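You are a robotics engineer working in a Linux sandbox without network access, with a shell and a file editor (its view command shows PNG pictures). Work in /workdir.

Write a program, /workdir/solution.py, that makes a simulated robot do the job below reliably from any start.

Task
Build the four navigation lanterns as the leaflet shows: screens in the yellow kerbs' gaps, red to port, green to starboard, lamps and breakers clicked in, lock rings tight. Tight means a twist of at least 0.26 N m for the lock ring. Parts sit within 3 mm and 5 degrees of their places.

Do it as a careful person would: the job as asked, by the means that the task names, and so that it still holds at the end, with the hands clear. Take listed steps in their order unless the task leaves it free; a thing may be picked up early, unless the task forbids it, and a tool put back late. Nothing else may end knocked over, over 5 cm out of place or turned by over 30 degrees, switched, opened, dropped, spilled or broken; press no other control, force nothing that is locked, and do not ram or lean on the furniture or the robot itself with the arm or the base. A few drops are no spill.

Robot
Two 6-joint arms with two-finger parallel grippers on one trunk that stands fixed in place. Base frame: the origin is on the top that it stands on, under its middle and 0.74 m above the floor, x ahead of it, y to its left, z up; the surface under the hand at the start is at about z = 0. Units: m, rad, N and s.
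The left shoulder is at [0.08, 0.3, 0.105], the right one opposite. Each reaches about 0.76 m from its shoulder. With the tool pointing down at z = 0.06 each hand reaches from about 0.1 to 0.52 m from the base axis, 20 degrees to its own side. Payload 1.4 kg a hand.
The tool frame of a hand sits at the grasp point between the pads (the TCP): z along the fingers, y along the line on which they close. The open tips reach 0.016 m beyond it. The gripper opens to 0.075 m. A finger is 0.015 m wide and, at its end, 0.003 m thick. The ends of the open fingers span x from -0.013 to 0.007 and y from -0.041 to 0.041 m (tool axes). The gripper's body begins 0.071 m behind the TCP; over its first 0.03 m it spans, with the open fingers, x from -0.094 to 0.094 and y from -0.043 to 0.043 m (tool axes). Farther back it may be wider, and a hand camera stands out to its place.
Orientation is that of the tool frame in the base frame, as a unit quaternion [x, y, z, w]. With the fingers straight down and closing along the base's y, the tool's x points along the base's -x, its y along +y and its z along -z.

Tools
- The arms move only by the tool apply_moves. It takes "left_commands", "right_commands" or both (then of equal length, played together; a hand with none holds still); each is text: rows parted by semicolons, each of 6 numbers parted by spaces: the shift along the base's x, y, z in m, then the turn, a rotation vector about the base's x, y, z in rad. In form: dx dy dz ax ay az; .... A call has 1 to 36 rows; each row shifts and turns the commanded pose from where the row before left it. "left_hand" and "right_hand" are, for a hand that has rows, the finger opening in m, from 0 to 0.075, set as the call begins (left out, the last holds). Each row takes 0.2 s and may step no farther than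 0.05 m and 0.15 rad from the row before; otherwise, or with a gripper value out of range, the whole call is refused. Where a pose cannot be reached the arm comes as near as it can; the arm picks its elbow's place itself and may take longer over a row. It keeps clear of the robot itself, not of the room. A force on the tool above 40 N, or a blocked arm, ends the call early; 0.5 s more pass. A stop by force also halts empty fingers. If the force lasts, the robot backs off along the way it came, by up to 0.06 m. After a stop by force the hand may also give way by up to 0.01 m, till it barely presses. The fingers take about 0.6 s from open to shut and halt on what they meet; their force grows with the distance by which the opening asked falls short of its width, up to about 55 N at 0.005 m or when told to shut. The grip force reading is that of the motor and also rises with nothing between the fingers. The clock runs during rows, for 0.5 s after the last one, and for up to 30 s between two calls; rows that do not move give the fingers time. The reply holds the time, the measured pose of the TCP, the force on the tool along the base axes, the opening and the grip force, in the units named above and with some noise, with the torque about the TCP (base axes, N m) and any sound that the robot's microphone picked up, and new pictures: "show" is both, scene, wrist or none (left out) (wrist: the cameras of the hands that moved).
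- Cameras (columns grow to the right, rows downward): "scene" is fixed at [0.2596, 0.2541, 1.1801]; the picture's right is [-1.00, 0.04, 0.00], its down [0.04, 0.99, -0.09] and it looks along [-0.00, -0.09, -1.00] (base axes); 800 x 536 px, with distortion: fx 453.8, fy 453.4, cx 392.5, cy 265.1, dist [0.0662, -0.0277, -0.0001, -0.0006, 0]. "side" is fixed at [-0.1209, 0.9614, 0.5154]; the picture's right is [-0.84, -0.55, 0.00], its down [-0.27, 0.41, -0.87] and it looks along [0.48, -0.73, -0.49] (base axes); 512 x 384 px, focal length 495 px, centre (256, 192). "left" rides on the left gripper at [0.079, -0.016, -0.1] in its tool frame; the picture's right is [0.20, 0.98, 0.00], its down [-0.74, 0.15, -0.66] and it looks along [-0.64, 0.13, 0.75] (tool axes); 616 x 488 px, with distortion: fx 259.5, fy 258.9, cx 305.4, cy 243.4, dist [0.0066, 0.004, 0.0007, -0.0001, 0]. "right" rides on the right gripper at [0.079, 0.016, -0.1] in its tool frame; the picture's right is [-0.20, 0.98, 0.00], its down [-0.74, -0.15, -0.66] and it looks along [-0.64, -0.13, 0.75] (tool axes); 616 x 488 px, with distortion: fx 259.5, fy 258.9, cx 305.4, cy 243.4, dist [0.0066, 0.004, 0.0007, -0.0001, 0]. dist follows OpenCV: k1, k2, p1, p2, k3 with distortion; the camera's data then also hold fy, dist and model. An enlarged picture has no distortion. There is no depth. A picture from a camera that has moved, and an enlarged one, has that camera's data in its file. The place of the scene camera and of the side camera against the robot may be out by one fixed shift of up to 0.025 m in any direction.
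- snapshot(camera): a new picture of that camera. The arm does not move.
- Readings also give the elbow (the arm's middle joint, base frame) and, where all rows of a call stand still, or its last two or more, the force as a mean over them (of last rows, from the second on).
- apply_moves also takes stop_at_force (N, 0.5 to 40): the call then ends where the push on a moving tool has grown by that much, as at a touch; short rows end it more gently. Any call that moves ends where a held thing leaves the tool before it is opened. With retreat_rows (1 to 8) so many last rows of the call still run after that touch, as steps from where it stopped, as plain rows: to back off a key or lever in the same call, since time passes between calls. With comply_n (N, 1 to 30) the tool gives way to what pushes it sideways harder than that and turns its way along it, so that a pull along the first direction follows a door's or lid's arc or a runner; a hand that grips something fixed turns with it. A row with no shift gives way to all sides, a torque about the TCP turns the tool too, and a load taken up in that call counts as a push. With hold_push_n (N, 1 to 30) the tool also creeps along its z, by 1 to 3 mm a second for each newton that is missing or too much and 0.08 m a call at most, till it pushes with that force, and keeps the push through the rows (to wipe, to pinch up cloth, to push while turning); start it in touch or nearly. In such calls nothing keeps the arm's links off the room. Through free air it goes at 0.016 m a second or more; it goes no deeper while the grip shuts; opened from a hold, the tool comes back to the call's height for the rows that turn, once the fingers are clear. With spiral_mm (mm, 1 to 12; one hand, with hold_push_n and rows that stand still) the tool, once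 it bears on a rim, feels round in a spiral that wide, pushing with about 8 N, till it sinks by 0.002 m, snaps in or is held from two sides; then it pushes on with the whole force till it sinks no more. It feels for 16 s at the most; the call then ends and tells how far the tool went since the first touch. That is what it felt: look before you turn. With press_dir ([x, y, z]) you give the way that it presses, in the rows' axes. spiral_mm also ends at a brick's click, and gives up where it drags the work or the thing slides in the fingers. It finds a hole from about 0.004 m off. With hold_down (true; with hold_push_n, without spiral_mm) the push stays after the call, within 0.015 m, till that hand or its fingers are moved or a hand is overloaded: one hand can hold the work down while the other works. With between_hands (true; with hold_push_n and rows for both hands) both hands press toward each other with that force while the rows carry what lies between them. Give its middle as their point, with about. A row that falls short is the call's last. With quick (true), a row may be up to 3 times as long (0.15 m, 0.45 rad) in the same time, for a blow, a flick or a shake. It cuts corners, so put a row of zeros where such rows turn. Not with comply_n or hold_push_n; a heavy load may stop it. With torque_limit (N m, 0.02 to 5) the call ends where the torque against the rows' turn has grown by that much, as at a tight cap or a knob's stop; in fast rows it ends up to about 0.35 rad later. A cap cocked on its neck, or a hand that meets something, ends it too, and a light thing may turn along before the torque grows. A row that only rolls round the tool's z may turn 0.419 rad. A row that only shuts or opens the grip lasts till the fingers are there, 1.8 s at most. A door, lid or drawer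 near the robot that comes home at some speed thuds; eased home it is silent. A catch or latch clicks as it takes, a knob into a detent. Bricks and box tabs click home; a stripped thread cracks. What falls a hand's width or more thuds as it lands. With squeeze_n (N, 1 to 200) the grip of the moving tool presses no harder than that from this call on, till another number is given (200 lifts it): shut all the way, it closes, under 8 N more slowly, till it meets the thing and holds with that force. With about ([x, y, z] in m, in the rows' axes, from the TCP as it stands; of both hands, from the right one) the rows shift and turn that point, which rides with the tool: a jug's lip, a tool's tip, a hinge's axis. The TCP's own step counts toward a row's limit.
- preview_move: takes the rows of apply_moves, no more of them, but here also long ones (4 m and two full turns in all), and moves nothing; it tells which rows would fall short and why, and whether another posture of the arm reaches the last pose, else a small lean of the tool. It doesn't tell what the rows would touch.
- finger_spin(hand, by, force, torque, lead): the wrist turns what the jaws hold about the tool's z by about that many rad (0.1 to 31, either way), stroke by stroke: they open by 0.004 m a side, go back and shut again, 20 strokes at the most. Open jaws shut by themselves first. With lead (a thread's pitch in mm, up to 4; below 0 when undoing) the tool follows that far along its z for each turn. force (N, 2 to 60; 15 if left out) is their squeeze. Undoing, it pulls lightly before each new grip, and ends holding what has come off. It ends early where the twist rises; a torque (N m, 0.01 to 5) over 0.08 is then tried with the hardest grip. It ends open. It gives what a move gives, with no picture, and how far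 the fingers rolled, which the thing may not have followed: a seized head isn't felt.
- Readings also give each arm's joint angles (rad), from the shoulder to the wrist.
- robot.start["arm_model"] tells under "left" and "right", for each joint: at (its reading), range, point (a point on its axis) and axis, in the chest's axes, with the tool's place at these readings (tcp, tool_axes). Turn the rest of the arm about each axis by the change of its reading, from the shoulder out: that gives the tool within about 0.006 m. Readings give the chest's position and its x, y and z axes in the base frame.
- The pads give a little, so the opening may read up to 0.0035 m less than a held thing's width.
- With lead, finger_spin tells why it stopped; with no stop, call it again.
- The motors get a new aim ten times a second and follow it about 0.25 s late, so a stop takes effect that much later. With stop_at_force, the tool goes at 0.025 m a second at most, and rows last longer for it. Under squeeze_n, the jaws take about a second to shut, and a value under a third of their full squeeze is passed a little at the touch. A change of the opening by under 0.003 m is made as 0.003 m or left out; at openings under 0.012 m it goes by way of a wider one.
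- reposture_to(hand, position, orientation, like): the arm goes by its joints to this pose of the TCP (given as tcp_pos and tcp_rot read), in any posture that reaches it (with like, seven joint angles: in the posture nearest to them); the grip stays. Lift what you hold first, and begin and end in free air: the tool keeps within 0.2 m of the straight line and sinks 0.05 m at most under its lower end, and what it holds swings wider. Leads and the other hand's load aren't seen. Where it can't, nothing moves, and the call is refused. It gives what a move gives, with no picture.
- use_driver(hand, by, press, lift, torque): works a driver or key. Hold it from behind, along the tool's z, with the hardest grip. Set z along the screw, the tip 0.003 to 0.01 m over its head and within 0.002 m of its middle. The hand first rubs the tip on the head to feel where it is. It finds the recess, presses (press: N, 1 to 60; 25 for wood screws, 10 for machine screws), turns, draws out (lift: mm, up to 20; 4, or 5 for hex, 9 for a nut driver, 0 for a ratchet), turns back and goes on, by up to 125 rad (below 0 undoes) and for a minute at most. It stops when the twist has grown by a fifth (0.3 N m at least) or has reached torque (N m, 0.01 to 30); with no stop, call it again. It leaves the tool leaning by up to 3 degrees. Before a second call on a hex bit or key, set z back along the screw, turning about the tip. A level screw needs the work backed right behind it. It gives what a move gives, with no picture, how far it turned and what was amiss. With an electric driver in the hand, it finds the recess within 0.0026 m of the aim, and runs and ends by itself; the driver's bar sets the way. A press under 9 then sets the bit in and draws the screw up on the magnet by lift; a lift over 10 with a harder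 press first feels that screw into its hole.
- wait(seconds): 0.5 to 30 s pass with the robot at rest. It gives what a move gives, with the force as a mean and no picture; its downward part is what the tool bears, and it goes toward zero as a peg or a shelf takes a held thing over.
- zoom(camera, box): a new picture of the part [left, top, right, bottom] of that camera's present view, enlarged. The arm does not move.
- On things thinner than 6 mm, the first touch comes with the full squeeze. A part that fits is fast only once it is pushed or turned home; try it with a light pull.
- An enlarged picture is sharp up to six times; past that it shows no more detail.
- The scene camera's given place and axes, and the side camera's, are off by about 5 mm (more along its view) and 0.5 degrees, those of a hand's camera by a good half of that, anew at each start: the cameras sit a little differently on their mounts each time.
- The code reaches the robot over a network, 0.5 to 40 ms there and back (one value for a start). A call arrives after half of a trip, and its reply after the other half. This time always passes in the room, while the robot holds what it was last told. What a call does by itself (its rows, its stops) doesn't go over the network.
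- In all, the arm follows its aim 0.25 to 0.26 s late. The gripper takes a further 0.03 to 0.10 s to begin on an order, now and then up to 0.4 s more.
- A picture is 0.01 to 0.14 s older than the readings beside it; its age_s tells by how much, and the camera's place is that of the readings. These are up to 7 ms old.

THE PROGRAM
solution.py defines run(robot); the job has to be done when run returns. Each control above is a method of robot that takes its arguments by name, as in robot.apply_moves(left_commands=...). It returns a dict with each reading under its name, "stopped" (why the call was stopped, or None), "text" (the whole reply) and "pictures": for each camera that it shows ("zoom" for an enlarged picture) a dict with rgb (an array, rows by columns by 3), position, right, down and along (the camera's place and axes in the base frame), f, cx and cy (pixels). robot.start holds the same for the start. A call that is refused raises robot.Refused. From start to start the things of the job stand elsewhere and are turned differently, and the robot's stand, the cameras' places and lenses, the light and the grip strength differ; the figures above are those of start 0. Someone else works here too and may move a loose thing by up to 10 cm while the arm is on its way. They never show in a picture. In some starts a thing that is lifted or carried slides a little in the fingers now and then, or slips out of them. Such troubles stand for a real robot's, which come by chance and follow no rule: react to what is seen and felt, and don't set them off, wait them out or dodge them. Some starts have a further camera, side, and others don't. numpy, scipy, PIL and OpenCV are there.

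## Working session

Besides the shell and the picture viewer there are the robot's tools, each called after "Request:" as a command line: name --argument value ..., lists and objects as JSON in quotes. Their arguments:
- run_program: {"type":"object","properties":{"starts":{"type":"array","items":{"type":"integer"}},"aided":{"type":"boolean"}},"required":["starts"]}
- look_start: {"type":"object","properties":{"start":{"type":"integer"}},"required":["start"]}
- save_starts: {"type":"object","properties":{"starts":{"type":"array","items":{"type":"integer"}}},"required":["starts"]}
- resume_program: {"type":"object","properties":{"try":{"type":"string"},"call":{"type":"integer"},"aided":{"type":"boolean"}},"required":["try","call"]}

Start 0 reads:
clock: 0.0
left_tcp_pos: [0.3974, 0.2965, 0.1081]
left_tcp_rot: [0.001, 1.0, -0.003, -0.012]
left_ft_force: [0.0, -0.3, -0.2]
left_moment: [0.02, -0.02, 0.02]
left_gripper_width: 0.0749
left_finger_force: 0.0
left_joint angles: [0.007, 0.45, 0.0, 1.342, 1.372, 1.566, 0.005]
left_elbow: [0.1951, 0.299, 0.3431]
right_tcp_pos: [0.3972, -0.2967, 0.1192]
right_tcp_rot: [0.0, 1.0, 0.002, -0.018]
right_ft_force: [-0.5, -0.6, 0.9]
right_moment: [-0.01, -0.04, 0.0]
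right_gripper_width: 0.0749
right_finger_force: 0.0
right_joint angles: [0.007, 0.464, 0.0, 1.281, 1.433, 1.567, 0.007]
right_elbow: [0.198, -0.299, 0.3411]
chest position: [-0.0001, -0.0001, 0.1047]
chest axes: [[1.0, 0.0, 0.0], [0.0, 1.0, 0.0], [0.0, 0.0, 1.0]]
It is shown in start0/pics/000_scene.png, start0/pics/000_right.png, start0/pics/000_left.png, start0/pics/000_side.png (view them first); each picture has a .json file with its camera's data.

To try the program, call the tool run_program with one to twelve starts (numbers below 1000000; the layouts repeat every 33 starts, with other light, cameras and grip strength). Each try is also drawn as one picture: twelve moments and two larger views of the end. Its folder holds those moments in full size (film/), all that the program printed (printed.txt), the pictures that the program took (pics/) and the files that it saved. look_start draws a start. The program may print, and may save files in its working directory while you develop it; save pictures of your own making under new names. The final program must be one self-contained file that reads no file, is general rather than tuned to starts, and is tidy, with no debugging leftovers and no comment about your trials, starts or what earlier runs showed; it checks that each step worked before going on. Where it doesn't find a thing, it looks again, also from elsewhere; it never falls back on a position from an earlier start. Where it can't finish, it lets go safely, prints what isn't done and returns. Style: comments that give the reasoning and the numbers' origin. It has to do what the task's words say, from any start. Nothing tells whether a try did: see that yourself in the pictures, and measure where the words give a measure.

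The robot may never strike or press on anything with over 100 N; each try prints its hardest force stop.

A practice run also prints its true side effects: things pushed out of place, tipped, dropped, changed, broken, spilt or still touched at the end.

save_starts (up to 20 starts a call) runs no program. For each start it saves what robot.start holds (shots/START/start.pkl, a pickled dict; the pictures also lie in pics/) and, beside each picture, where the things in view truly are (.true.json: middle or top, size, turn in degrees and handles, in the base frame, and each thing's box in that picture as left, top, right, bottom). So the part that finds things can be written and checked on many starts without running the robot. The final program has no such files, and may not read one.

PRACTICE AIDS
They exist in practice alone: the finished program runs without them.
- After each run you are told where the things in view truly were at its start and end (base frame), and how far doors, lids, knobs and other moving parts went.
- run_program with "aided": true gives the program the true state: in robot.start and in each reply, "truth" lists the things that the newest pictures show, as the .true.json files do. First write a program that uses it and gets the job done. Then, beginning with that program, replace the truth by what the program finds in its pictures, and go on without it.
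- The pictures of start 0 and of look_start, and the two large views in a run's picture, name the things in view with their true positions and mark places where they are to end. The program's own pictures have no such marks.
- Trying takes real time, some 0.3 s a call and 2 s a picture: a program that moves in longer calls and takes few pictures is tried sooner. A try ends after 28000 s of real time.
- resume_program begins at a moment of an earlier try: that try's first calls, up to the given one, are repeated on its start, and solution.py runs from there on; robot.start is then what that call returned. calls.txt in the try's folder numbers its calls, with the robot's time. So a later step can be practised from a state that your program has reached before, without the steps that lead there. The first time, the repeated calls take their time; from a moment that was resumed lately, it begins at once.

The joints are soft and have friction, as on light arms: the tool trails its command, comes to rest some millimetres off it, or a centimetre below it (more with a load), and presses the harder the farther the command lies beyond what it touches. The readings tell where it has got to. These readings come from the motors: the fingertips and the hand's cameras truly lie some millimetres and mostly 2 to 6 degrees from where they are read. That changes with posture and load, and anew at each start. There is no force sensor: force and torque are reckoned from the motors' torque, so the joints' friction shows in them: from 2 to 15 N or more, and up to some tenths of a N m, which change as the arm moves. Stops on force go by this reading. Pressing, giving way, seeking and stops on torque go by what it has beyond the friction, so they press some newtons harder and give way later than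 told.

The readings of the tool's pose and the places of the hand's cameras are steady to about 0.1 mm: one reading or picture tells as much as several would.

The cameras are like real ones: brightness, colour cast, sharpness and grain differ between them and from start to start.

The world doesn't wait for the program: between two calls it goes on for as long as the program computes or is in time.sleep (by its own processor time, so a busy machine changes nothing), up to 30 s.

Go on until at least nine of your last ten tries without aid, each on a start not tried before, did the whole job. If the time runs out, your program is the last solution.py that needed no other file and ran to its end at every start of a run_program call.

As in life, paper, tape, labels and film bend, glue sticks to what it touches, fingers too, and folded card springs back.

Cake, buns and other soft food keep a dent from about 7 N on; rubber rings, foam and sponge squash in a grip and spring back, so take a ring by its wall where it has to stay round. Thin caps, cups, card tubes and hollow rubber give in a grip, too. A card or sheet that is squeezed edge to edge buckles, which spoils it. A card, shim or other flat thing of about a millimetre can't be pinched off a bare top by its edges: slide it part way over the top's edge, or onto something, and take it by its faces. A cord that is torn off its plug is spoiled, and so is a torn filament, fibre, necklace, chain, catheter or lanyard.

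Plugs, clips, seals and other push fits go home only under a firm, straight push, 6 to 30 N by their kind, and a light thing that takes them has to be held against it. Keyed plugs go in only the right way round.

```bash
cd /workdir; ls -laR . | head -50; nproc; free -g; python3 -V; pip list 2>/dev/null | head -50
```

```text
.:
total 16
drwxr-xr-x  4 agent agent 4096 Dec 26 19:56 .
drwxr-xr-x 22 root  root  4096 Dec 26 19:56 ..
drwxr-xr-x  2 agent agent 4096 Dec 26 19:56 pics
drwxr-xr-x  3 agent agent 4096 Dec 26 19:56 start0

./pics:
total 8
drwxr-xr-x 2 agent agent 4096 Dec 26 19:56 .
drwxr-xr-x 4 agent agent 4096 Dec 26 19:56 ..

./start0:
total 12
drwxr-xr-x 3 agent agent 4096 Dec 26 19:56 .
drwxr-xr-x 4 agent agent 4096 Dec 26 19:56 ..
drwxr-xr-x 2 agent agent 4096 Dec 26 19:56 pics

./start0/pics:
total 1584
drwxr-xr-x 2 agent agent   4096 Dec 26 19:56 .
drwxr-xr-x 3 agent agent   4096 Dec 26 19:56 ..
-rw-r--r-- 1 agent agent    270 Jan  1  1970 000_left.json
-rw-r--r-- 1 agent agent 423973 Jan  1  1970 000_left.png
-rw-r--r-- 1 agent agent    278 Jan  1  1970 000_right.json
-rw-r--r-- 1 agent agent 333054 Jan  1  1970 000_right.png
-rw-r--r-- 1 agent agent    278 Jan  1  1970 000_scene.json
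-rw-r--r-- 1 agent agent 518915 Jan  1  1970 000_scene.png
-rw-r--r-- 1 agent agent    199 Jan  1  1970 000_side.json
-rw-r--r-- 1 agent agent 313494 Jan  1  1970 000_side.png
2
               total        used        free      shared  buff/cache   available
Mem:               3           0           3           0           0           3
Swap:              0           0           0
Python 3.13.15
```

View /workdir/start0/pics/000_scene.png

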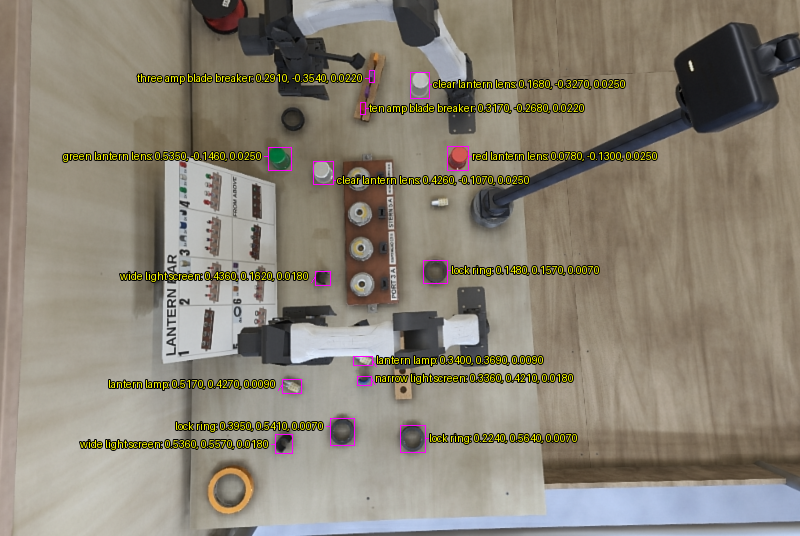

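View /workdir/start0/pics/000_right.png

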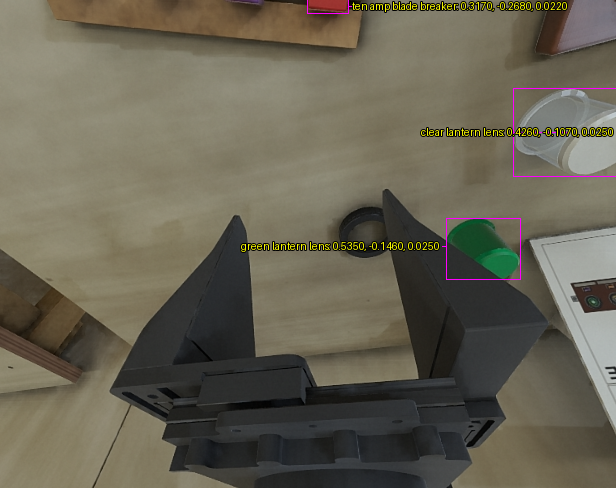

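View /workdir/start0/pics/000_left.png

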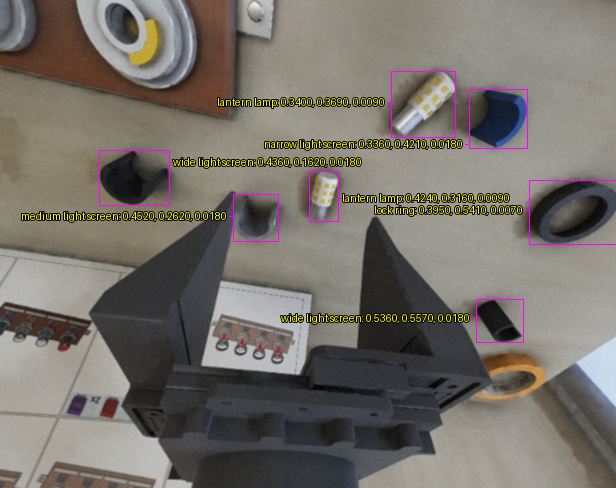

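View /workdir/start0/pics/000_side.png

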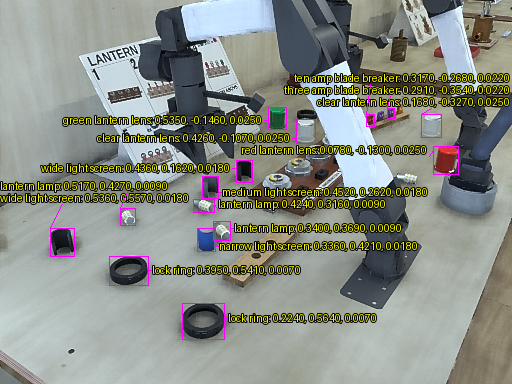

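Request:
save_starts --starts '[0,1,2,3,4,5,6,7,8,9,10,11,12,13,14,15,16,17,18,19]'

```text
shots/0: start.pkl, pics/000_scene.true.json, pics/000_right.true.json, pics/000_left.true.json, pics/000_side.true.json
shots/1: start.pkl, pics/000_scene.true.json, pics/000_right.true.json, pics/000_left.true.json, pics/000_side.true.json
shots/2: start.pkl, pics/000_scene.true.json, pics/000_right.true.json, pics/000_left.true.json, pics/000_side.true.json
shots/3: start.pkl, pics/000_scene.true.json, pics/000_right.true.json, pics/000_left.true.json, pics/000_side.true.json
shots/4: start.pkl, pics/000_scene.true.json, pics/000_right.true.json, pics/000_left.true.json, pics/000_side.true.json
shots/5: start.pkl, pics/000_scene.true.json, pics/000_right.true.json, pics/000_left.true.json, pics/000_side.true.json
shots/6: start.pkl, pics/000_scene.true.json, pics/000_right.true.json, pics/000_left.true.json, pics/000_side.true.json
shots/7: start.pkl, pics/000_scene.true.json, pics/000_right.true.json, pics/000_left.true.json, pics/000_side.true.json
shots/8: start.pkl, pics/000_scene.true.json, pics/000_right.true.json, pics/000_left.true.json, pics/000_side.true.json
shots/9: start.pkl, pics/000_scene.true.json, pics/000_right.true.json, pics/000_left.true.json, pics/000_side.true.json
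shots/10: start.pkl, pics/000_scene.true.json, pics/000_right.true.json, pics/000_left.true.json, pics/000_side.true.json
shots/11: start.pkl, pics/000_scene.true.json, pics/000_right.true.json, pics/000_left.true.json, pics/000_side.true.json
shots/12: start.pkl, pics/000_scene.true.json, pics/000_right.true.json, pics/000_left.true.json, pics/000_side.true.json
shots/13: start.pkl, pics/000_scene.true.json, pics/000_right.true.json, pics/000_left.true.json, pics/000_side.true.json
shots/14: start.pkl, pics/000_scene.true.json, pics/000_right.true.json, pics/000_left.true.json, pics/000_side.true.json
shots/15: start.pkl, pics/000_scene.true.json, pics/000_right.true.json, pics/000_left.true.json, pics/000_side.true.json
shots/16: start.pkl, pics/000_scene.true.json, pics/000_right.true.json, pics/000_left.true.json, pics/000_side.true.json
shots/17: start.pkl, pics/000_scene.true.json, pics/000_right.true.json, pics/000_left.true.json, pics/000_side.true.json
shots/18: start.pkl, pics/000_scene.true.json, pics/000_right.true.json, pics/000_left.true.json, pics/000_side.true.json
shots/19: start.pkl, pics/000_scene.true.json, pics/000_right.true.json, pics/000_left.true.json, pics/000_side.true.json
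```

```bash
cd /workdir; cat start0/pics/*.json; python3 -c "
import numpy, scipy, cv2, PIL
print(numpy.__version__, scipy.__version__, cv2.__version__, PIL.__version__)"; python3 -c "import matplotlib; print(matplotlib.__version__)"; python3 -c "import torch"; python3 -c "import sklearn"; python3 -c "import mujoco"; which gcc g++ cc
```

```text
{"position": [0.3209, 0.2807, 0.21], "right": [-0.201, 0.9796, 0.0002], "down": [0.755, 0.1547, 0.6371], "along": [0.6242, 0.1282, -0.7707], "f": 259.5, "cx": 305.4, "cy": 243.4, "fy": 258.9, "dist": [0.0066, 0.004, 0.0007, -0.0001, 0], "model": "radial", "age_s": 0.07}{"position": [0.3229, -0.2811, 0.2218], "right": [0.2031, 0.9791, -0.0039], "down": [0.7628, -0.1557, 0.6276], "along": [0.6139, -0.1304, -0.7786], "f": 259.5, "cx": 305.4, "cy": 243.4, "fy": 258.9, "dist": [0.0066, 0.004, 0.0007, -0.0001, 0], "model": "radial", "age_s": 0.074}{"position": [0.2596, 0.2541, 1.1801], "right": [-0.9993, 0.0364, 0.0], "down": [0.0363, 0.9949, -0.0943], "along": [-0.0034, -0.0942, -0.9955], "f": 453.8, "cx": 392.5, "cy": 265.1, "fy": 453.4, "dist": [0.0662, -0.0277, -0.0001, -0.0006, 0], "model": "radial", "age_s": 0.091}{"position": [-0.1209, 0.9614, 0.5154], "right": [-0.836, -0.5488, 0.0], "down": [-0.2665, 0.4059, -0.8742], "along": [0.4798, -0.7308, -0.4855], "f": 495.3, "cx": 256.0, "cy": 192.0, "age_s": 0.076}2.3.5 1.16.1 4.12.0 12.3.0Traceback (most recent call last):
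  File "<string>", line 1, in <module>
    import matplotlib; print(matplotlib.__version__)
    ^^^^^^^^^^^^^^^^^
ModuleNotFoundError: No module named 'matplotlib'
Traceback (most recent call last):
  File "<string>", line 1, in <module>
    import torch
ModuleNotFoundError: No module named 'torch'
Traceback (most recent call last):
  File "<string>", line 1, in <module>
    import sklearn
ModuleNotFoundError: No module named 'sklearn'
which: no gcc in (/usr/local/sbin:/usr/local/bin:/usr/sbin:/usr/bin:/sbin:/bin)
which: no g++ in (/usr/local/sbin:/usr/local/bin:/usr/sbin:/usr/bin:/sbin:/bin)
which: no cc in (/usr/local/sbin:/usr/local/bin:/usr/sbin:/usr/bin:/sbin:/bin)
```

```bash
cd /workdir; ls shots/0 shots/0/pics; cat shots/0/pics/000_scene.true.json; echo; cat shots/0/pics/000_left.true.json; echo; python3 -c "
import pickle
s=pickle.load(open('shots/0/start.pkl','rb'))
for k,v in s.items():
    if k=='pictures':
        for c,p in v.items(): print(c,{a:(b if a!='rgb' else b.shape) for a,b in p.items()})
    else: print(k,repr(v))
"
```

```text
shots/0:
pics
start.pkl

shots/0/pics:
000_left.json
000_left.png
000_left.true.json
000_right.json
000_right.png
000_right.true.json
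000_scene.json
000_scene.png
000_scene.true.json
000_side.json
000_side.png
000_side.true.json
{"time_s": 0.0, "things": [{"name": "wide light screen", "centre": [0.436, 0.162, 0.018], "size": [0.026, 0.034, 0.036], "yaw": -22.0, "tilt": 0, "foot_top_z": [0.0, 0.036], "box": [315, 271, 330, 285]}, {"name": "red lantern lens", "centre": [0.078, -0.13, 0.025], "size": [0.048, 0.048, 0.05], "yaw": -29.0, "tilt": 0, "foot_top_z": [0.0, 0.05], "box": [447, 146, 468, 170]}, {"name": "narrow light screen", "centre": [0.336, 0.421, 0.018], "size": [0.012, 0.031, 0.036], "yaw": 101.0, "tilt": 0, "foot_top_z": [0.0, 0.036], "box": [357, 376, 371, 385]}, {"name": "clear lantern lens", "centre": [0.168, -0.327, 0.025], "size": [0.048, 0.048, 0.05], "yaw": -142.0, "tilt": 0, "foot_top_z": [0.0, 0.05], "box": [410, 72, 429, 98]}, {"name": "medium light screen", "centre": [0.452, 0.262, 0.018], "size": [0.023, 0.034, 0.036], "yaw": -5.0, "tilt": 0, "foot_top_z": [0.0, 0.036]}, {"name": "clear lantern lens", "centre": [0.426, -0.107, 0.025], "size": [0.048, 0.048, 0.05], "yaw": 179.0, "tilt": 0, "foot_top_z": [0.0, 0.05], "box": [313, 161, 333, 184]}, {"name": "wide light screen", "centre": [0.536, 0.557, 0.018], "size": [0.026, 0.034, 0.036], "yaw": -36.0, "tilt": 0, "foot_top_z": [0.0, 0.036], "box": [275, 434, 292, 453]}, {"name": "green lantern lens", "centre": [0.535, -0.146, 0.025], "size": [0.048, 0.048, 0.05], "yaw": -108.0, "tilt": 0, "foot_top_z": [0.0, 0.05], "box": [268, 147, 291, 170]}, {"name": "lantern lamp", "centre": [0.424, 0.316, 0.009], "size": [0.018, 0.018, 0.042], "yaw": -1.0, "tilt": 90, "foot_top_z": [0.0, 0.018]}, {"name": "lock ring", "centre": [0.148, 0.157, 0.007], "size": [0.058, 0.058, 0.014], "yaw": -25.0, "tilt": 0, "foot_top_z": [0.0, 0.014], "box": [423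, 260, 447, 283]}, {"name": "three amp blade breaker", "centre": [0.291, -0.354, 0.022], "size": [0.02, 0.008, 0.034], "yaw": -107.0, "tilt": 0, "foot_top_z": [0.005, 0.039], "box": [369, 70, 374, 82]}, {"name": "lantern lamp", "centre": [0.517, 0.427, 0.009], "size": [0.018, 0.018, 0.042], "yaw": -28.0, "tilt": 90, "foot_top_z": [0.0, 0.018], "box": [282, 379, 301, 393]}, {"name": "lock ring", "centre": [0.224, 0.564, 0.007], "size": [0.058, 0.058, 0.014], "yaw": 78.0, "tilt": 0, "foot_top_z": [0.0, 0.014], "box": [400, 425, 425, 452]}, {"name": "ten amp blade breaker", "centre": [0.317, -0.268, 0.022], "size": [0.02, 0.008, 0.034], "yaw": -107.0, "tilt": 0, "foot_top_z": [0.005, 0.039], "box": [360, 102, 365, 114]}, {"name": "lantern lamp", "centre": [0.34, 0.369, 0.009], "size": [0.018, 0.018, 0.042], "yaw": -29.0, "tilt": 90, "foot_top_z": [0.0, 0.018], "box": [353, 356, 372, 365]}, {"name": "lock ring", "centre": [0.395, 0.541, 0.007], "size": [0.058, 0.058, 0.014], "yaw": 125.0, "tilt": 0, "foot_top_z": [0.0, 0.014], "box": [330, 418, 354, 445]}]}
{"time_s": 0.0, "things": [{"name": "wide light screen", "centre": [0.436, 0.162, 0.018], "size": [0.026, 0.034, 0.036], "yaw": -22.0, "tilt": 0, "foot_top_z": [0.0, 0.036], "box": [99, 150, 169, 205]}, {"name": "red lantern lens", "centre": [0.078, -0.13, 0.025], "size": [0.048, 0.048, 0.05], "yaw": -29.0, "tilt": 0, "foot_top_z": [0.0, 0.05]}, {"name": "narrow light screen", "centre": [0.336, 0.421, 0.018], "size": [0.012, 0.031, 0.036], "yaw": 101.0, "tilt": 0, "foot_top_z": [0.0, 0.036], "box": [469, 89, 527, 148]}, {"name": "clear lantern lens", "centre": [0.168, -0.327, 0.025], "size": [0.048, 0.048, 0.05], "yaw": -142.0, "tilt": 0, "foot_top_z": [0.0, 0.05]}, {"name": "medium light screen", "centre": [0.452, 0.262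, 0.018], "size": [0.023, 0.034, 0.036], "yaw": -5.0, "tilt": 0, "foot_top_z": [0.0, 0.036], "box": [233, 194, 278, 241]}, {"name": "clear lantern lens", "centre": [0.426, -0.107, 0.025], "size": [0.048, 0.048, 0.05], "yaw": 179.0, "tilt": 0, "foot_top_z": [0.0, 0.05]}, {"name": "wide light screen", "centre": [0.536, 0.557, 0.018], "size": [0.026, 0.034, 0.036], "yaw": -36.0, "tilt": 0, "foot_top_z": [0.0, 0.036], "box": [476, 299, 523, 342]}, {"name": "green lantern lens", "centre": [0.535, -0.146, 0.025], "size": [0.048, 0.048, 0.05], "yaw": -108.0, "tilt": 0, "foot_top_z": [0.0, 0.05]}, {"name": "lantern lamp", "centre": [0.424, 0.316, 0.009], "size": [0.018, 0.018, 0.042], "yaw": -1.0, "tilt": 90, "foot_top_z": [0.0, 0.018], "box": [309, 171, 338, 221]}, {"name": "lock ring", "centre": [0.148, 0.157, 0.007], "size": [0.058, 0.058, 0.014], "yaw": -25.0, "tilt": 0, "foot_top_z": [0.0, 0.014]}, {"name": "three amp blade breaker", "centre": [0.291, -0.354, 0.022], "size": [0.02, 0.008, 0.034], "yaw": -107.0, "tilt": 0, "foot_top_z": [0.005, 0.039]}, {"name": "lantern lamp", "centre": [0.517, 0.427, 0.009], "size": [0.018, 0.018, 0.042], "yaw": -28.0, "tilt": 90, "foot_top_z": [0.0, 0.018]}, {"name": "lock ring", "centre": [0.224, 0.564, 0.007], "size": [0.058, 0.058, 0.014], "yaw": 78.0, "tilt": 0, "foot_top_z": [0.0, 0.014]}, {"name": "ten amp blade breaker", "centre": [0.317, -0.268, 0.022], "size": [0.02, 0.008, 0.034], "yaw": -107.0, "tilt": 0, "foot_top_z": [0.005, 0.039]}, {"name": "lantern lamp", "centre": [0.34, 0.369, 0.009], "size": [0.018, 0.018, 0.042], "yaw": -29.0, "tilt": 90, "foot_top_z": [0.0, 0.018], "box": [391, 71, 455, 137]}, {"name": "lock ring", "centre": [0.395, 0.541, 0.007], "size": [0.058, 0.058, 0.014], "yaw": 125.0, "tilt": 0, "foot_top_z": [0.0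, 0.014], "box": [529, 180, 619, 244]}]}
stopped None
text 'clock: 0.0\nleft_tcp_pos: [0.3974, 0.2965, 0.1081]\nleft_tcp_rot: [0.001, 1.0, -0.003, -0.012]\nleft_ft_force: [0.0, -0.3, -0.2]\nleft_moment: [0.02, -0.02, 0.02]\nleft_gripper_width: 0.0749\nleft_finger_force: 0.0\nleft_joint angles: [0.007, 0.45, 0.0, 1.342, 1.372, 1.566, 0.005]\nleft_elbow: [0.1951, 0.299, 0.3431]\nright_tcp_pos: [0.3972, -0.2967, 0.1192]\nright_tcp_rot: [0.0, 1.0, 0.002, -0.018]\nright_ft_force: [-0.5, -0.6, 0.9]\nright_moment: [-0.01, -0.04, 0.0]\nright_gripper_width: 0.0749\nright_finger_force: 0.0\nright_joint angles: [0.007, 0.464, 0.0, 1.281, 1.433, 1.567, 0.007]\nright_elbow: [0.198, -0.299, 0.3411]\nchest position: [-0.0001, -0.0001, 0.1047]\nchest axes: [[1.0, 0.0, 0.0], [0.0, 1.0, 0.0], [0.0, 0.0, 1.0]]'
clock 0.0
left_tcp_pos [0.3974, 0.2965, 0.1081]
left_tcp_rot [0.001, 1.0, -0.003, -0.012]
left_ft_force [0.0, -0.3, -0.2]
left_moment [0.02, -0.02, 0.02]
left_gripper_width 0.0749
left_finger_force 0.0
left_joint angles [0.007, 0.45, 0.0, 1.342, 1.372, 1.566, 0.005]
left_elbow [0.1951, 0.299, 0.3431]
right_tcp_pos [0.3972, -0.2967, 0.1192]
right_tcp_rot [0.0, 1.0, 0.002, -0.018]
right_ft_force [-0.5, -0.6, 0.9]
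right_moment [-0.01, -0.04, 0.0]
right_gripper_width 0.0749
right_finger_force 0.0
right_joint angles [0.007, 0.464, 0.0, 1.281, 1.433, 1.567, 0.007]
right_elbow [0.198, -0.299, 0.3411]
chest position [-0.0001, -0.0001, 0.1047]
chest axes [[1.0, 0.0, 0.0], [0.0, 1.0, 0.0], [0.0, 0.0, 1.0]]
scene {'position': array([0.2596, 0.2541, 1.1801]), 'right': array([-0.9993,  0.0364,  0.    ]), 'down': array([ 0.0363,  0.9949, -0.0943]), 'along': array([-0.0034, -0.0942, -0.9955]), 'f': 453.8, 'cx': 392.5, 'cy': 265.1, 'fy': 453.4, 'dist': array([ 0.0662, -0.0277, -0.0001, -0.0006,  0.    ]), 'model': 'radial', 'age_s': 0.091, 'rgb': (536, 800, 3)}
right {'position': array([ 0.3229, -0.2811,  0.2218]), 'right': array([ 0.2031,  0.9791, -0.0039]), 'down': array([ 0.7628, -0.1557,  0.6276]), 'along': array([ 0.6139, -0.1304, -0.7786]), 'f': 259.5, 'cx': 305.4, 'cy': 243.4, 'fy': 258.9, 'dist': array([ 0.0066,  0.004 ,  0.0007, -0.0001,  0.    ]), 'model': 'radial', 'age_s': 0.074, 'rgb': (488, 616, 3)}
left {'position': array([0.3209, 0.2807, 0.21  ]), 'right': array([-2.010e-01,  9.796e-01,  2.000e-04]), 'down': array([0.755 , 0.1547, 0.6371]), 'along': array([ 0.6242,  0.1282, -0.7707]), 'f': 259.5, 'cx': 305.4, 'cy': 243.4, 'fy': 258.9, 'dist': array([ 0.0066,  0.004 ,  0.0007, -0.0001,  0.    ]), 'model': 'radial', 'age_s': 0.07, 'rgb': (488, 616, 3)}
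side {'position': array([-0.1209,  0.9614,  0.5154]), 'right': array([-0.836 , -0.5488,  0.    ]), 'down': array([-0.2665,  0.4059, -0.8742]), 'along': array([ 0.4798, -0.7308, -0.4855]), 'f': 495.3, 'cx': 256.0, 'cy': 192.0, 'age_s': 0.076, 'rgb': (384, 512, 3)}
arm_model {'left': {'at': [0.00698, 0.45082, 0.0, 1.34216, 1.37253, 1.56591, 0.00593], 'range': [[-2.58309, 3.01942], [-1.53589, 2.05949], [0.0, 0.0], [0.03491, 3.05433], [-1.53589, 1.53589], [0.03491, 3.10669], [-2.05949, 2.05949]], 'point': [[0.06, 0.3, -0.0409], [0.08, 0.2998, 0.0], [0.08, 0.2998, 0.0], [0.195, 0.299, 0.2377], [0.4472, 0.2973, 0.2422], [0.4849, 0.297, 0.1673], [0.4446, 0.2971, 0.133]], 'axis': [[0.0, 0.0, -1.0], [0.007, 1.0, 0.0], [0.0, 0.0, 0.0], [0.007, 1.0, 0.0], [0.007, 1.0, 0.0], [0.9997, -0.007, -0.0238], [0.0238, 0.0047, 0.9997]], 'slides': [False, False, False, False, False, False, False], 'tcp': [0.3975, 0.2966, 0.0031], 'tool_axes': [[-0.9997, 0.0011, 0.0238], [0.001, 1.0, -0.0047], [-0.0238, -0.0047, -0.9997]]}, 'right': {'at': [0.00681, 0.46496, 0.0, 1.28055, 1.43257, 1.56661, 0.00611], 'range': [[-2.58309, 3.01942], [-1.53589, 2.05949], [0.0, 0.0], [0.03491, 3.05433], [-1.53589, 1.53589], [0.03491, 3.10669], [-2.05949, 2.05949]], 'point': [[0.06, -0.3, -0.0409], [0.08, -0.2998, 0.0], [0.08, -0.2998, 0.0], [0.1984, -0.299, 0.236], [0.4501, -0.2973, 0.2525], [0.4868, -0.2971, 0.1771], [0.4461, -0.2972, 0.1433]], 'axis': [[0.0, 0.0, 1.0], [-0.0068, 1.0, 0.0], [0.0, 0.0, 0.0], [-0.0068, 1.0, 0.0], [-0.0068, 1.0, 0.0], [-0.9993, -0.0068, 0.0366], [-0.0366, 0.004, -0.9993]], 'slides': [False, False, False, False, False, False, False], 'tcp': [0.3973, -0.2967, 0.014], 'tool_axes': [[-0.9993, -0.0007, 0.0366], [-0.0005, 1.0, 0.004], [-0.0366, 0.004, -0.9993]]}}
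```

Request:
save_starts --starts '[20,21,22,23,24,25,26,27,28,29,30,31,32]'

```text
shots/20: start.pkl, pics/000_scene.true.json, pics/000_right.true.json, pics/000_left.true.json, pics/000_side.true.json
shots/21: start.pkl, pics/000_scene.true.json, pics/000_right.true.json, pics/000_left.true.json, pics/000_side.true.json
shots/22: start.pkl, pics/000_scene.true.json, pics/000_right.true.json, pics/000_left.true.json, pics/000_side.true.json
shots/23: start.pkl, pics/000_scene.true.json, pics/000_right.true.json, pics/000_left.true.json, pics/000_side.true.json
shots/24: start.pkl, pics/000_scene.true.json, pics/000_right.true.json, pics/000_left.true.json, pics/000_side.true.json
shots/25: start.pkl, pics/000_scene.true.json, pics/000_right.true.json, pics/000_left.true.json, pics/000_side.true.json
shots/26: start.pkl, pics/000_scene.true.json, pics/000_right.true.json, pics/000_left.true.json, pics/000_side.true.json
shots/27: start.pkl, pics/000_scene.true.json, pics/000_right.true.json, pics/000_left.true.json, pics/000_side.true.json
shots/28: start.pkl, pics/000_scene.true.json, pics/000_right.true.json, pics/000_left.true.json, pics/000_side.true.json
shots/29: start.pkl, pics/000_scene.true.json, pics/000_right.true.json, pics/000_left.true.json, pics/000_side.true.json
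shots/30: start.pkl, pics/000_scene.true.json, pics/000_right.true.json, pics/000_left.true.json, pics/000_side.true.json
shots/31: start.pkl, pics/000_scene.true.json, pics/000_right.true.json, pics/000_left.true.json, pics/000_side.true.json
shots/32: start.pkl, pics/000_scene.true.json, pics/000_right.true.json, pics/000_left.true.json, pics/000_side.true.json
```

```bash
cd /workdir; mkdir -p tmp; cat > montage.py <<'E'
import sys, numpy as np, cv2
def montage(files, out, cols, scale=1.0, label=True):
    ims=[cv2.imread(f) if isinstance(f,str) else f for f in files]
    h=max(i.shape[0] for i in ims); w=max(i.shape[1] for i in ims)
    rows=(len(ims)+cols-1)//cols
    M=np.zeros((rows*h,cols*w,3),np.uint8)
    for k,i in enumerate(ims):
        i=i.copy()
        if label and isinstance(files[k],str): cv2.putText(i,files[k][-28:],(5,16),0,0.55,(0,255,255),1)
        M[k//cols*h:k//cols*h+i.shape[0],k%cols*w:k%cols*w+i.shape[1]]=i
    if scale!=1: M=cv2.resize(M,None,fx=scale,fy=scale,interpolation=cv2.INTER_AREA if scale<1 else cv2.INTER_CUBIC)
    cv2.imwrite(out,M)
if __name__=='__main__':
    montage(sys.argv[4:],sys.argv[1],int(sys.argv[2]),float(sys.argv[3]))
E
python3 montage.py tmp/m.png 2 1 shots/{1,2,3,4,5,6}/pics/000_scene.png
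```

```text
(no output)
```

View /workdir/tmp/m.png

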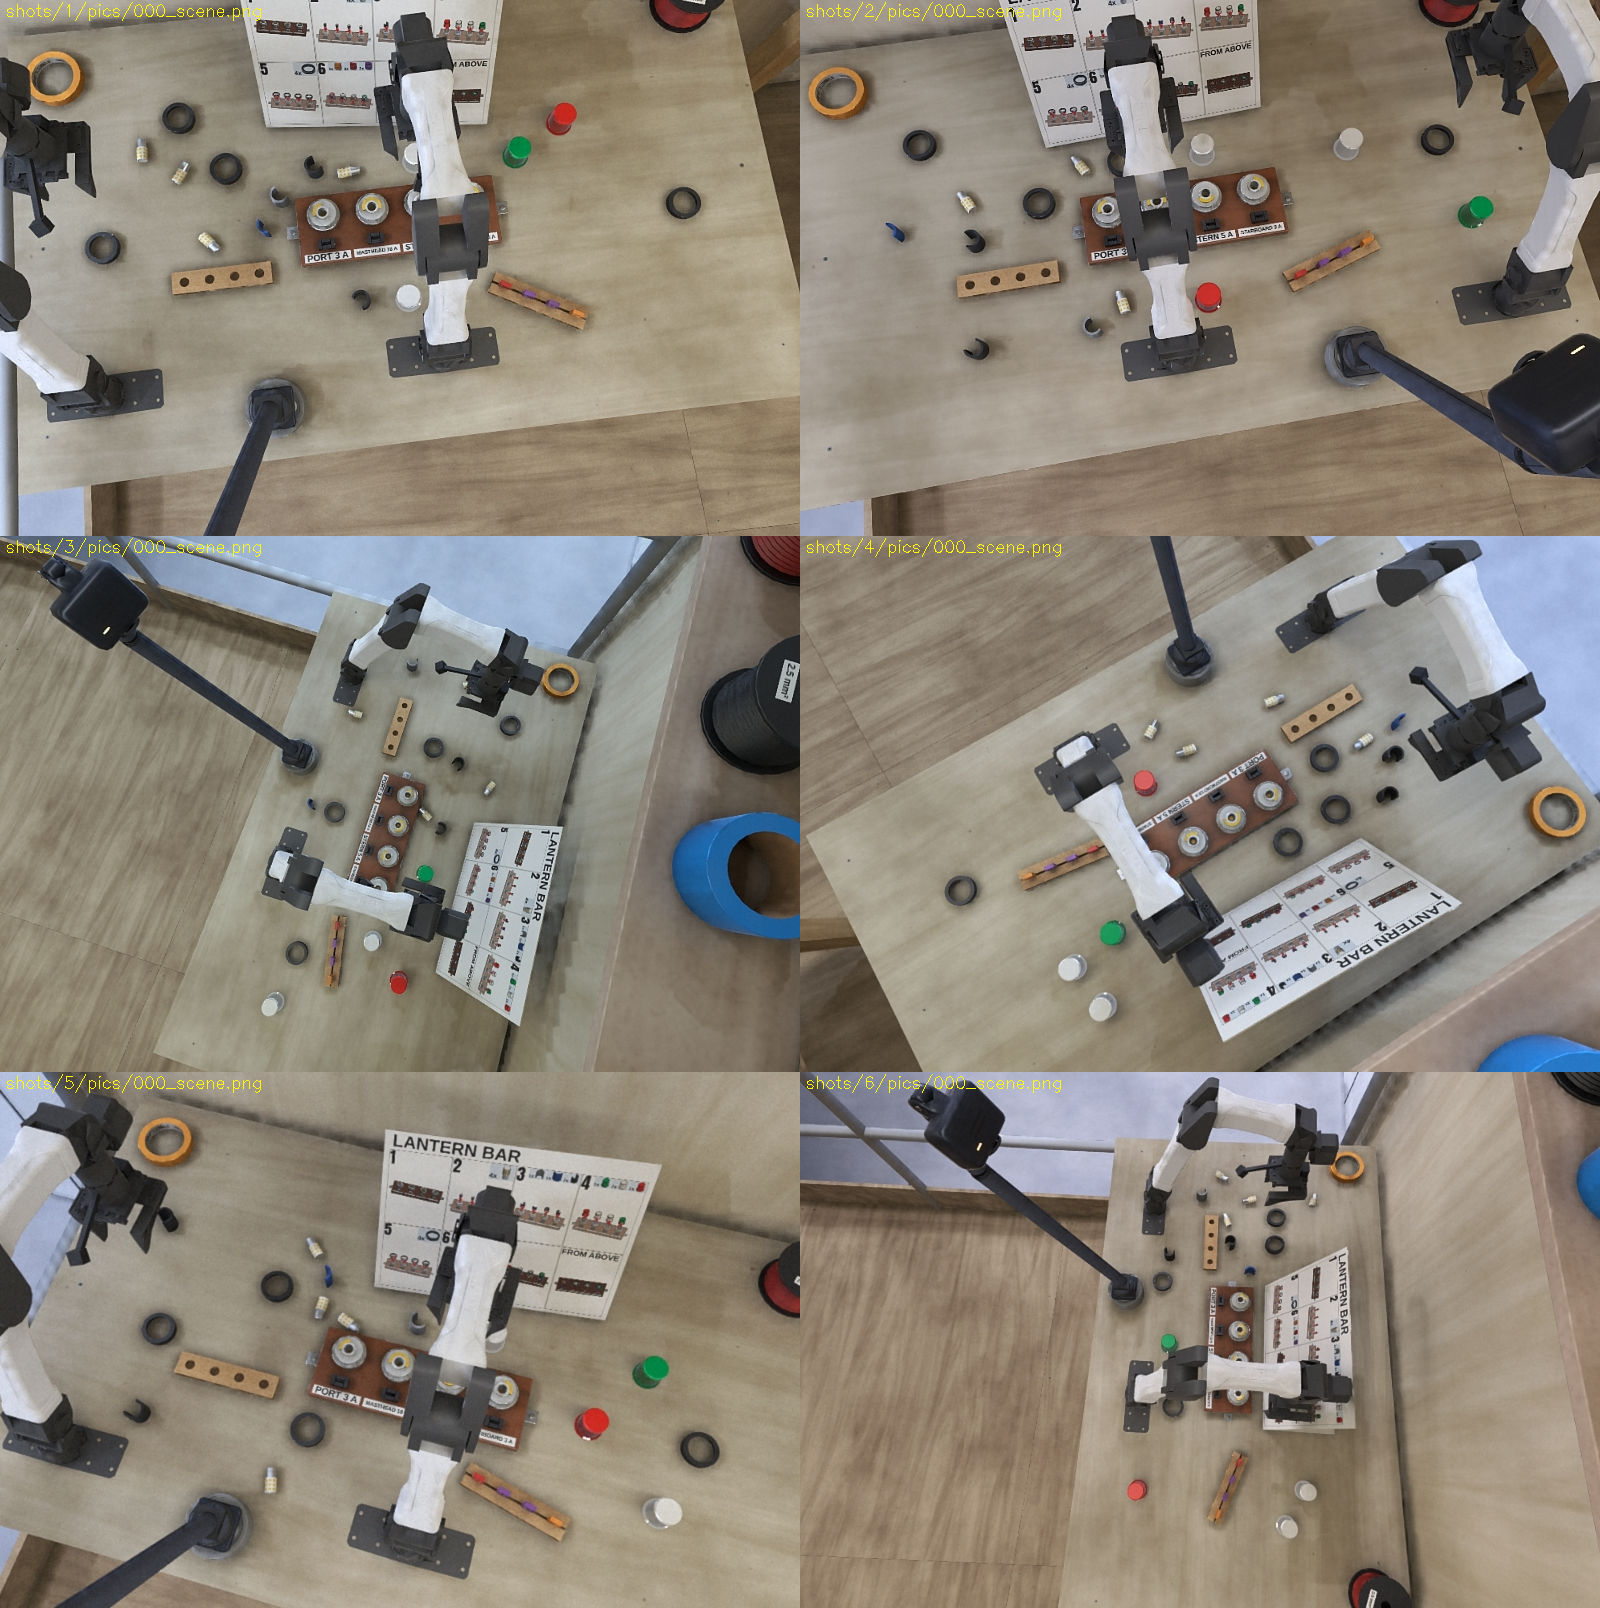

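```bash
cd /workdir; cat > common.py <<'E'
import numpy as np, cv2, pickle, json, glob
def load_start(s): return pickle.load(open(f'/workdir/shots/{s}/start.pkl','rb'))
def load_true(s,cam='scene'): return json.load(open(f'/workdir/shots/{s}/pics/000_{cam}.true.json'))['things']
def load_pic(path):
    d=json.load(open(path.replace('.png','.json')))
    for k in ('position','right','down','along'): d[k]=np.array(d[k],float)
    d['rgb']=cv2.imread(path)[:,:,::-1].copy()
    return d
def project(p,P):
    P=np.asarray(P,float); sh=P.shape[:-1]
    d=P.reshape(-1,3)-p['position']
    z=d@p['along']; x=d@p['right']/z; y=d@p['down']/z
    if p.get('dist') is not None:
        k1,k2,p1,p2,k3=p['dist']; r2=x*x+y*y
        g=1+k1*r2+k2*r2*r2+k3*r2**3
        x,y=x*g+2*p1*x*y+p2*(r2+2*x*x), y*g+p1*(r2+2*y*y)+2*p2*x*y
    return np.stack([p['f']*x+p['cx'],p.get('fy',p['f'])*y+p['cy']],-1).reshape(sh+(2,))
def topview(p,x0,x1,y0,y1,res,z=0.0):
    xs=np.arange(x1,x0,-res); ys=np.arange(y1,y0,-res)
    X,Y=np.meshgrid(xs,ys,indexing='ij')
    uv=project(p,np.stack([X,Y,np.full_like(X,z)],-1)).astype(np.float32)
    return cv2.remap(p['rgb'],uv[...,0],uv[...,1],cv2.INTER_CUBIC)
E
python3 - <<'E'
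from common import *
from montage import montage
ims=[]
for s in range(33):
    st=load_start(s); p=st['pictures']['scene']
    t=topview(p,-0.05,0.75,-0.75,0.75,0.002)[:,:,::-1].copy()
    cv2.putText(t,str(s),(5,25),0,0.9,(0,255,255),2)
    ims.append(t)
    print(s,p['position'],p['along'],p['f'],p['rgb'].shape,list(st['pictures']),st['left_tcp_pos'],st['right_tcp_pos'],st['arm_model']['left']['point'][0],st['chest position'], st['pictures']['left']['f'],st['pictures']['left']['rgb'].shape)
for k in range(3):
    montage(ims[k*12:k*12+12],f'tmp/top{k}.png',3,0.85)
E
```

```text
0 [0.2596 0.2541 1.1801] [-0.0034 -0.0942 -0.9955] 453.8 (536, 800, 3) ['scene', 'right', 'left', 'side'] [0.3974, 0.2965, 0.1081] [0.3972, -0.2967, 0.1192] [0.06, 0.3, -0.0409] [-0.0001, -0.0001, 0.1047] 259.5 (488, 616, 3)
1 [ 0.026  -0.1949  1.1913] [ 0.1711 -0.0199 -0.985 ] 642.7 (536, 800, 3) ['scene', 'right', 'left', 'side'] [0.3968, 0.2967, 0.117] [0.3981, -0.2968, 0.1248] [0.06, 0.3, -0.0409] [-0.0001, 0.0002, 0.105] 259.5 (488, 616, 3)
2 [-0.1114  0.2985  1.1973] [ 0.2626 -0.0418 -0.964 ] 673.0 (536, 800, 3) ['scene', 'right', 'left', 'side'] [0.3986, 0.2966, 0.1155] [0.3976, -0.2971, 0.1177] [0.06, 0.3, -0.0409] [-0.0002, -0.0001, 0.1052] 259.5 (488, 616, 3)
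3 [ 0.371  -0.2321  1.2029] [-0.0558  0.1721 -0.9835] 409.2 (536, 800, 3) ['scene', 'right', 'left', 'side'] [0.3967, 0.2968, 0.107] [0.3974, -0.2965, 0.1181] [0.06, 0.3, -0.0409] [-0.0, -0.0001, 0.1051] 259.5 (488, 616, 3)
4 [ 0.4443 -0.2612  1.1818] [-0.1572  0.0952 -0.983 ] 572.3 (536, 800, 3) ['scene', 'right', 'left', 'side'] [0.3959, 0.2967, 0.11] [0.3974, -0.2967, 0.1181] [0.06, 0.3, -0.0409] [-0.0, -0.0001, 0.1051] 259.5 (488, 616, 3)
5 [-0.0098 -0.2989  1.1593] [ 0.3342  0.0944 -0.9378] 674.3 (536, 800, 3) ['scene', 'right', 'left', 'side'] [0.3959, 0.2963, 0.1149] [0.3961, -0.297, 0.123] [0.06, 0.3, -0.0409] [0.0, -0.0001, 0.1051] 259.5 (488, 616, 3)
6 [ 0.22   -0.4413  1.1652] [-0.0158  0.2808 -0.9596] 410.9 (536, 800, 3) ['scene', 'right', 'left', 'side'] [0.3962, 0.2971, 0.1102] [0.3969, -0.2965, 0.1183] [0.06, 0.3, -0.0409] [-0.0001, 0.0002, 0.1049] 259.5 (488, 616, 3)
7 [ 0.0261 -0.2261  1.2097] [ 0.1566  0.0114 -0.9876] 624.3 (536, 800, 3) ['scene', 'right', 'left', 'side'] [0.3975, 0.2965, 0.1096] [0.3976, -0.2971, 0.1174] [0.06, 0.3, -0.0409] [0.0, 0.0, 0.1049] 259.5 (488, 616, 3)
8 [0.0913 0.1718 1.1716] [ 0.1423 -0.0199 -0.9896] 547.8 (536, 800, 3) ['scene', 'right', 'left', 'side'] [0.3942, 0.2965, 0.1116] [0.3978, -0.2971, 0.1179] [0.06, 0.3, -0.0409] [-0.0, 0.0001, 0.105] 259.5 (488, 616, 3)
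9 [-0.0375  0.276   1.2266] [ 0.1475 -0.0399 -0.9883] 510.2 (536, 800, 3) ['scene', 'right', 'left', 'side'] [0.1878, 0.6286, 0.1086] [0.3969, -0.2966, 0.1237] [0.06, 0.3, -0.0409] [0.0001, -0.0001, 0.1049] 259.5 (488, 616, 3)
10 [-0.2548 -0.0959  1.3921] [ 0.3633 -0.0354 -0.931 ] 718.3 (536, 800, 3) ['scene', 'right', 'left', 'side'] [0.3978, 0.2965, 0.1141] [0.3957, -0.2969, 0.123] [0.06, 0.3, -0.0409] [0.0001, -0.0001, 0.1049] 259.5 (488, 616, 3)
11 [0.1501 0.0406 1.1969] [ 0.0283  0.1468 -0.9888] 477.7 (536, 800, 3) ['scene', 'right', 'left', 'side'] [0.3979, 0.2964, 0.1094] [0.3971, -0.2967, 0.118] [0.06, 0.3, -0.0409] [0.0001, 0.0001, 0.1051] 259.5 (488, 616, 3)
12 [-0.0882  0.3743  1.1272] [ 0.2639 -0.0469 -0.9634] 475.6 (536, 800, 3) ['scene', 'right', 'left', 'side'] [0.3965, 0.2972, 0.1096] [0.3973, -0.2971, 0.1181] [0.06, 0.3, -0.0409] [0.0001, -0.0, 0.105] 259.5 (488, 616, 3)
13 [0.4249 0.4289 1.1009] [-0.1051 -0.1724 -0.9794] 521.4 (536, 800, 3) ['scene', 'right', 'left', 'side'] [0.3934, 0.2964, 0.1113] [0.3973, -0.2971, 0.1175] [0.06, 0.3, -0.0409] [-0.0, 0.0001, 0.1049] 259.5 (488, 616, 3)
14 [0.1588 0.3636 1.1668] [ 0.0876 -0.1019 -0.9909] 509.3 (536, 800, 3) ['scene', 'right', 'left', 'side'] [0.3948, 0.297, 0.1139] [0.3846, -0.2217, 0.1197] [0.06, 0.3, -0.0409] [-0.0001, -0.0, 0.1049] 259.5 (488, 616, 3)
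15 [ 0.4872 -0.0921  1.1844] [-0.1349 -0.0337 -0.9903] 554.9 (536, 800, 3) ['scene', 'right', 'left', 'side'] [0.397, 0.2969, 0.1026] [0.2352, -0.4978, 0.1208] [0.06, 0.3, -0.0409] [-0.0001, -0.0001, 0.1052] 259.5 (488, 616, 3)
16 [-0.2571 -0.4221  1.4633] [ 0.4023  0.1233 -0.9072] 718.3 (536, 800, 3) ['scene', 'right', 'left', 'side'] [0.3981, 0.2968, 0.1088] [0.3976, -0.2973, 0.1176] [0.06, 0.3, -0.0409] [0.0001, 0.0001, 0.1052] 259.5 (488, 616, 3)
17 [-0.1302 -0.1912  1.1463] [ 0.2834 -0.0291 -0.9586] 527.5 (536, 800, 3) ['scene', 'right', 'left', 'side'] [0.3981, 0.2971, 0.1099] [0.3977, -0.2964, 0.1182] [0.06, 0.3, -0.0409] [0.0, -0.0, 0.1051] 259.5 (488, 616, 3)
18 [0.4669 0.3043 1.1507] [-0.144  -0.1939 -0.9704] 548.0 (536, 800, 3) ['scene', 'right', 'left', 'side'] [0.3931, 0.297, 0.1113] [0.3973, -0.2963, 0.1192] [0.06, 0.3, -0.0409] [0.0001, -0.0001, 0.1051] 259.5 (488, 616, 3)
19 [ 0.1691 -0.1841  1.145 ] [ 0.1063  0.1208 -0.987 ] 490.4 (536, 800, 3) ['scene', 'right', 'left', 'side'] [0.3982, 0.2965, 0.1112] [0.3962, -0.297, 0.1204] [0.06, 0.3, -0.0409] [-0.0, 0.0, 0.105] 259.5 (488, 616, 3)
20 [-0.0958 -0.5168  1.443 ] [ 0.2357  0.2516 -0.9387] 718.3 (536, 800, 3) ['scene', 'right', 'left', 'side'] [0.3977, 0.2964, 0.1151] [0.3976, -0.2971, 0.1228] [0.06, 0.3, -0.0409] [0.0, 0.0, 0.1052] 259.5 (488, 616, 3)
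21 [0.0196 0.247  1.1822] [ 0.2942  0.0575 -0.954 ] 566.9 (536, 800, 3) ['scene', 'right', 'left', 'side'] [0.3981, 0.2961, 0.1088] [0.3979, -0.2971, 0.1177] [0.06, 0.3, -0.0409] [0.0, -0.0, 0.105] 259.5 (488, 616, 3)
22 [ 0.0411 -0.0628  1.1775] [ 0.166  -0.0482 -0.9849] 535.6 (536, 800, 3) ['scene', 'right', 'left', 'side'] [0.3968, 0.2965, 0.1097] [0.3974, -0.2969, 0.1179] [0.06, 0.3, -0.0409] [-0.0001, 0.0002, 0.105] 259.5 (488, 616, 3)
23 [-0.06    0.4577  1.1786] [ 0.2068 -0.0521 -0.977 ] 508.4 (536, 800, 3) ['scene', 'right', 'left', 'side'] [0.3972, 0.2965, 0.1098] [0.3973, -0.2965, 0.1184] [0.06, 0.3, -0.0409] [0.0, 0.0001, 0.1049] 259.5 (488, 616, 3)
24 [ 0.1049 -0.2436  1.214 ] [ 0.2197  0.1282 -0.9671] 572.3 (536, 800, 3) ['scene', 'right', 'left', 'side'] [0.3977, 0.2971, 0.104] [0.3987, -0.2966, 0.1161] [0.06, 0.3, -0.0409] [-0.0001, 0.0001, 0.1049] 259.5 (488, 616, 3)
25 [-0.0956 -0.1712  1.4438] [ 0.286   0.0507 -0.9569] 718.3 (536, 800, 3) ['scene', 'right', 'left', 'side'] [0.3971, 0.2968, 0.1103] [0.3969, -0.2969, 0.1188] [0.06, 0.3, -0.0409] [0.0001, 0.0, 0.105] 259.5 (488, 616, 3)
26 [-0.2186 -0.1838  1.4499] [ 0.3374 -0.0203 -0.9411] 718.3 (536, 800, 3) ['scene', 'right', 'left', 'side'] [0.3977, 0.2966, 0.1091] [0.3981, -0.2966, 0.1173] [0.06, 0.3, -0.0409] [0.0001, 0.0001, 0.1049] 259.5 (488, 616, 3)
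27 [ 0.5868 -0.0723  1.1016] [-0.3152 -0.037  -0.9483] 549.2 (536, 800, 3) ['scene', 'right', 'left', 'side'] [0.3982, 0.2967, 0.1098] [0.2213, -0.5093, 0.1172] [0.06, 0.3, -0.0409] [-0.0001, -0.0, 0.1051] 259.5 (488, 616, 3)
28 [-0.1739 -0.3364  1.0862] [ 0.3651  0.1786 -0.9137] 605.8 (536, 800, 3) ['scene', 'right', 'left', 'side'] [0.3977, 0.2966, 0.1088] [0.3978, -0.2964, 0.1168] [0.06, 0.3, -0.0409] [-0.0002, -0.0002, 0.105] 259.5 (488, 616, 3)
29 [-0.0204  0.3748  1.1048] [ 0.3083 -0.2115 -0.9275] 620.6 (536, 800, 3) ['scene', 'right', 'left', 'side'] [0.3962, 0.297, 0.1104] [0.3974, -0.297, 0.1186] [0.06, 0.3, -0.0409] [0.0002, 0.0001, 0.1051] 259.5 (488, 616, 3)
30 [ 0.3072 -0.2955  1.2191] [-0.1227  0.0558 -0.9909] 451.5 (536, 800, 3) ['scene', 'right', 'left', 'side'] [0.3984, 0.2965, 0.1147] [0.3964, -0.2966, 0.1228] [0.06, 0.3, -0.0409] [0.0001, 0.0001, 0.105] 259.5 (488, 616, 3)
31 [-0.0353 -0.4439  1.1525] [ 0.1073  0.2723 -0.9562] 475.0 (536, 800, 3) ['scene', 'right', 'left', 'side'] [0.3965, 0.2968, 0.1105] [0.3965, -0.2966, 0.1187] [0.06, 0.3, -0.0409] [-0.0, 0.0, 0.105] 259.5 (488, 616, 3)
32 [0.024  0.1987 1.1765] [ 0.2596  0.1146 -0.9589] 550.9 (536, 800, 3) ['scene', 'right', 'left', 'side'] [0.3962, 0.2965, 0.1106] [0.396, -0.2968, 0.1193] [0.06, 0.3, -0.0409] [-0.0001, -0.0, 0.1049] 259.5 (488, 616, 3)
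```

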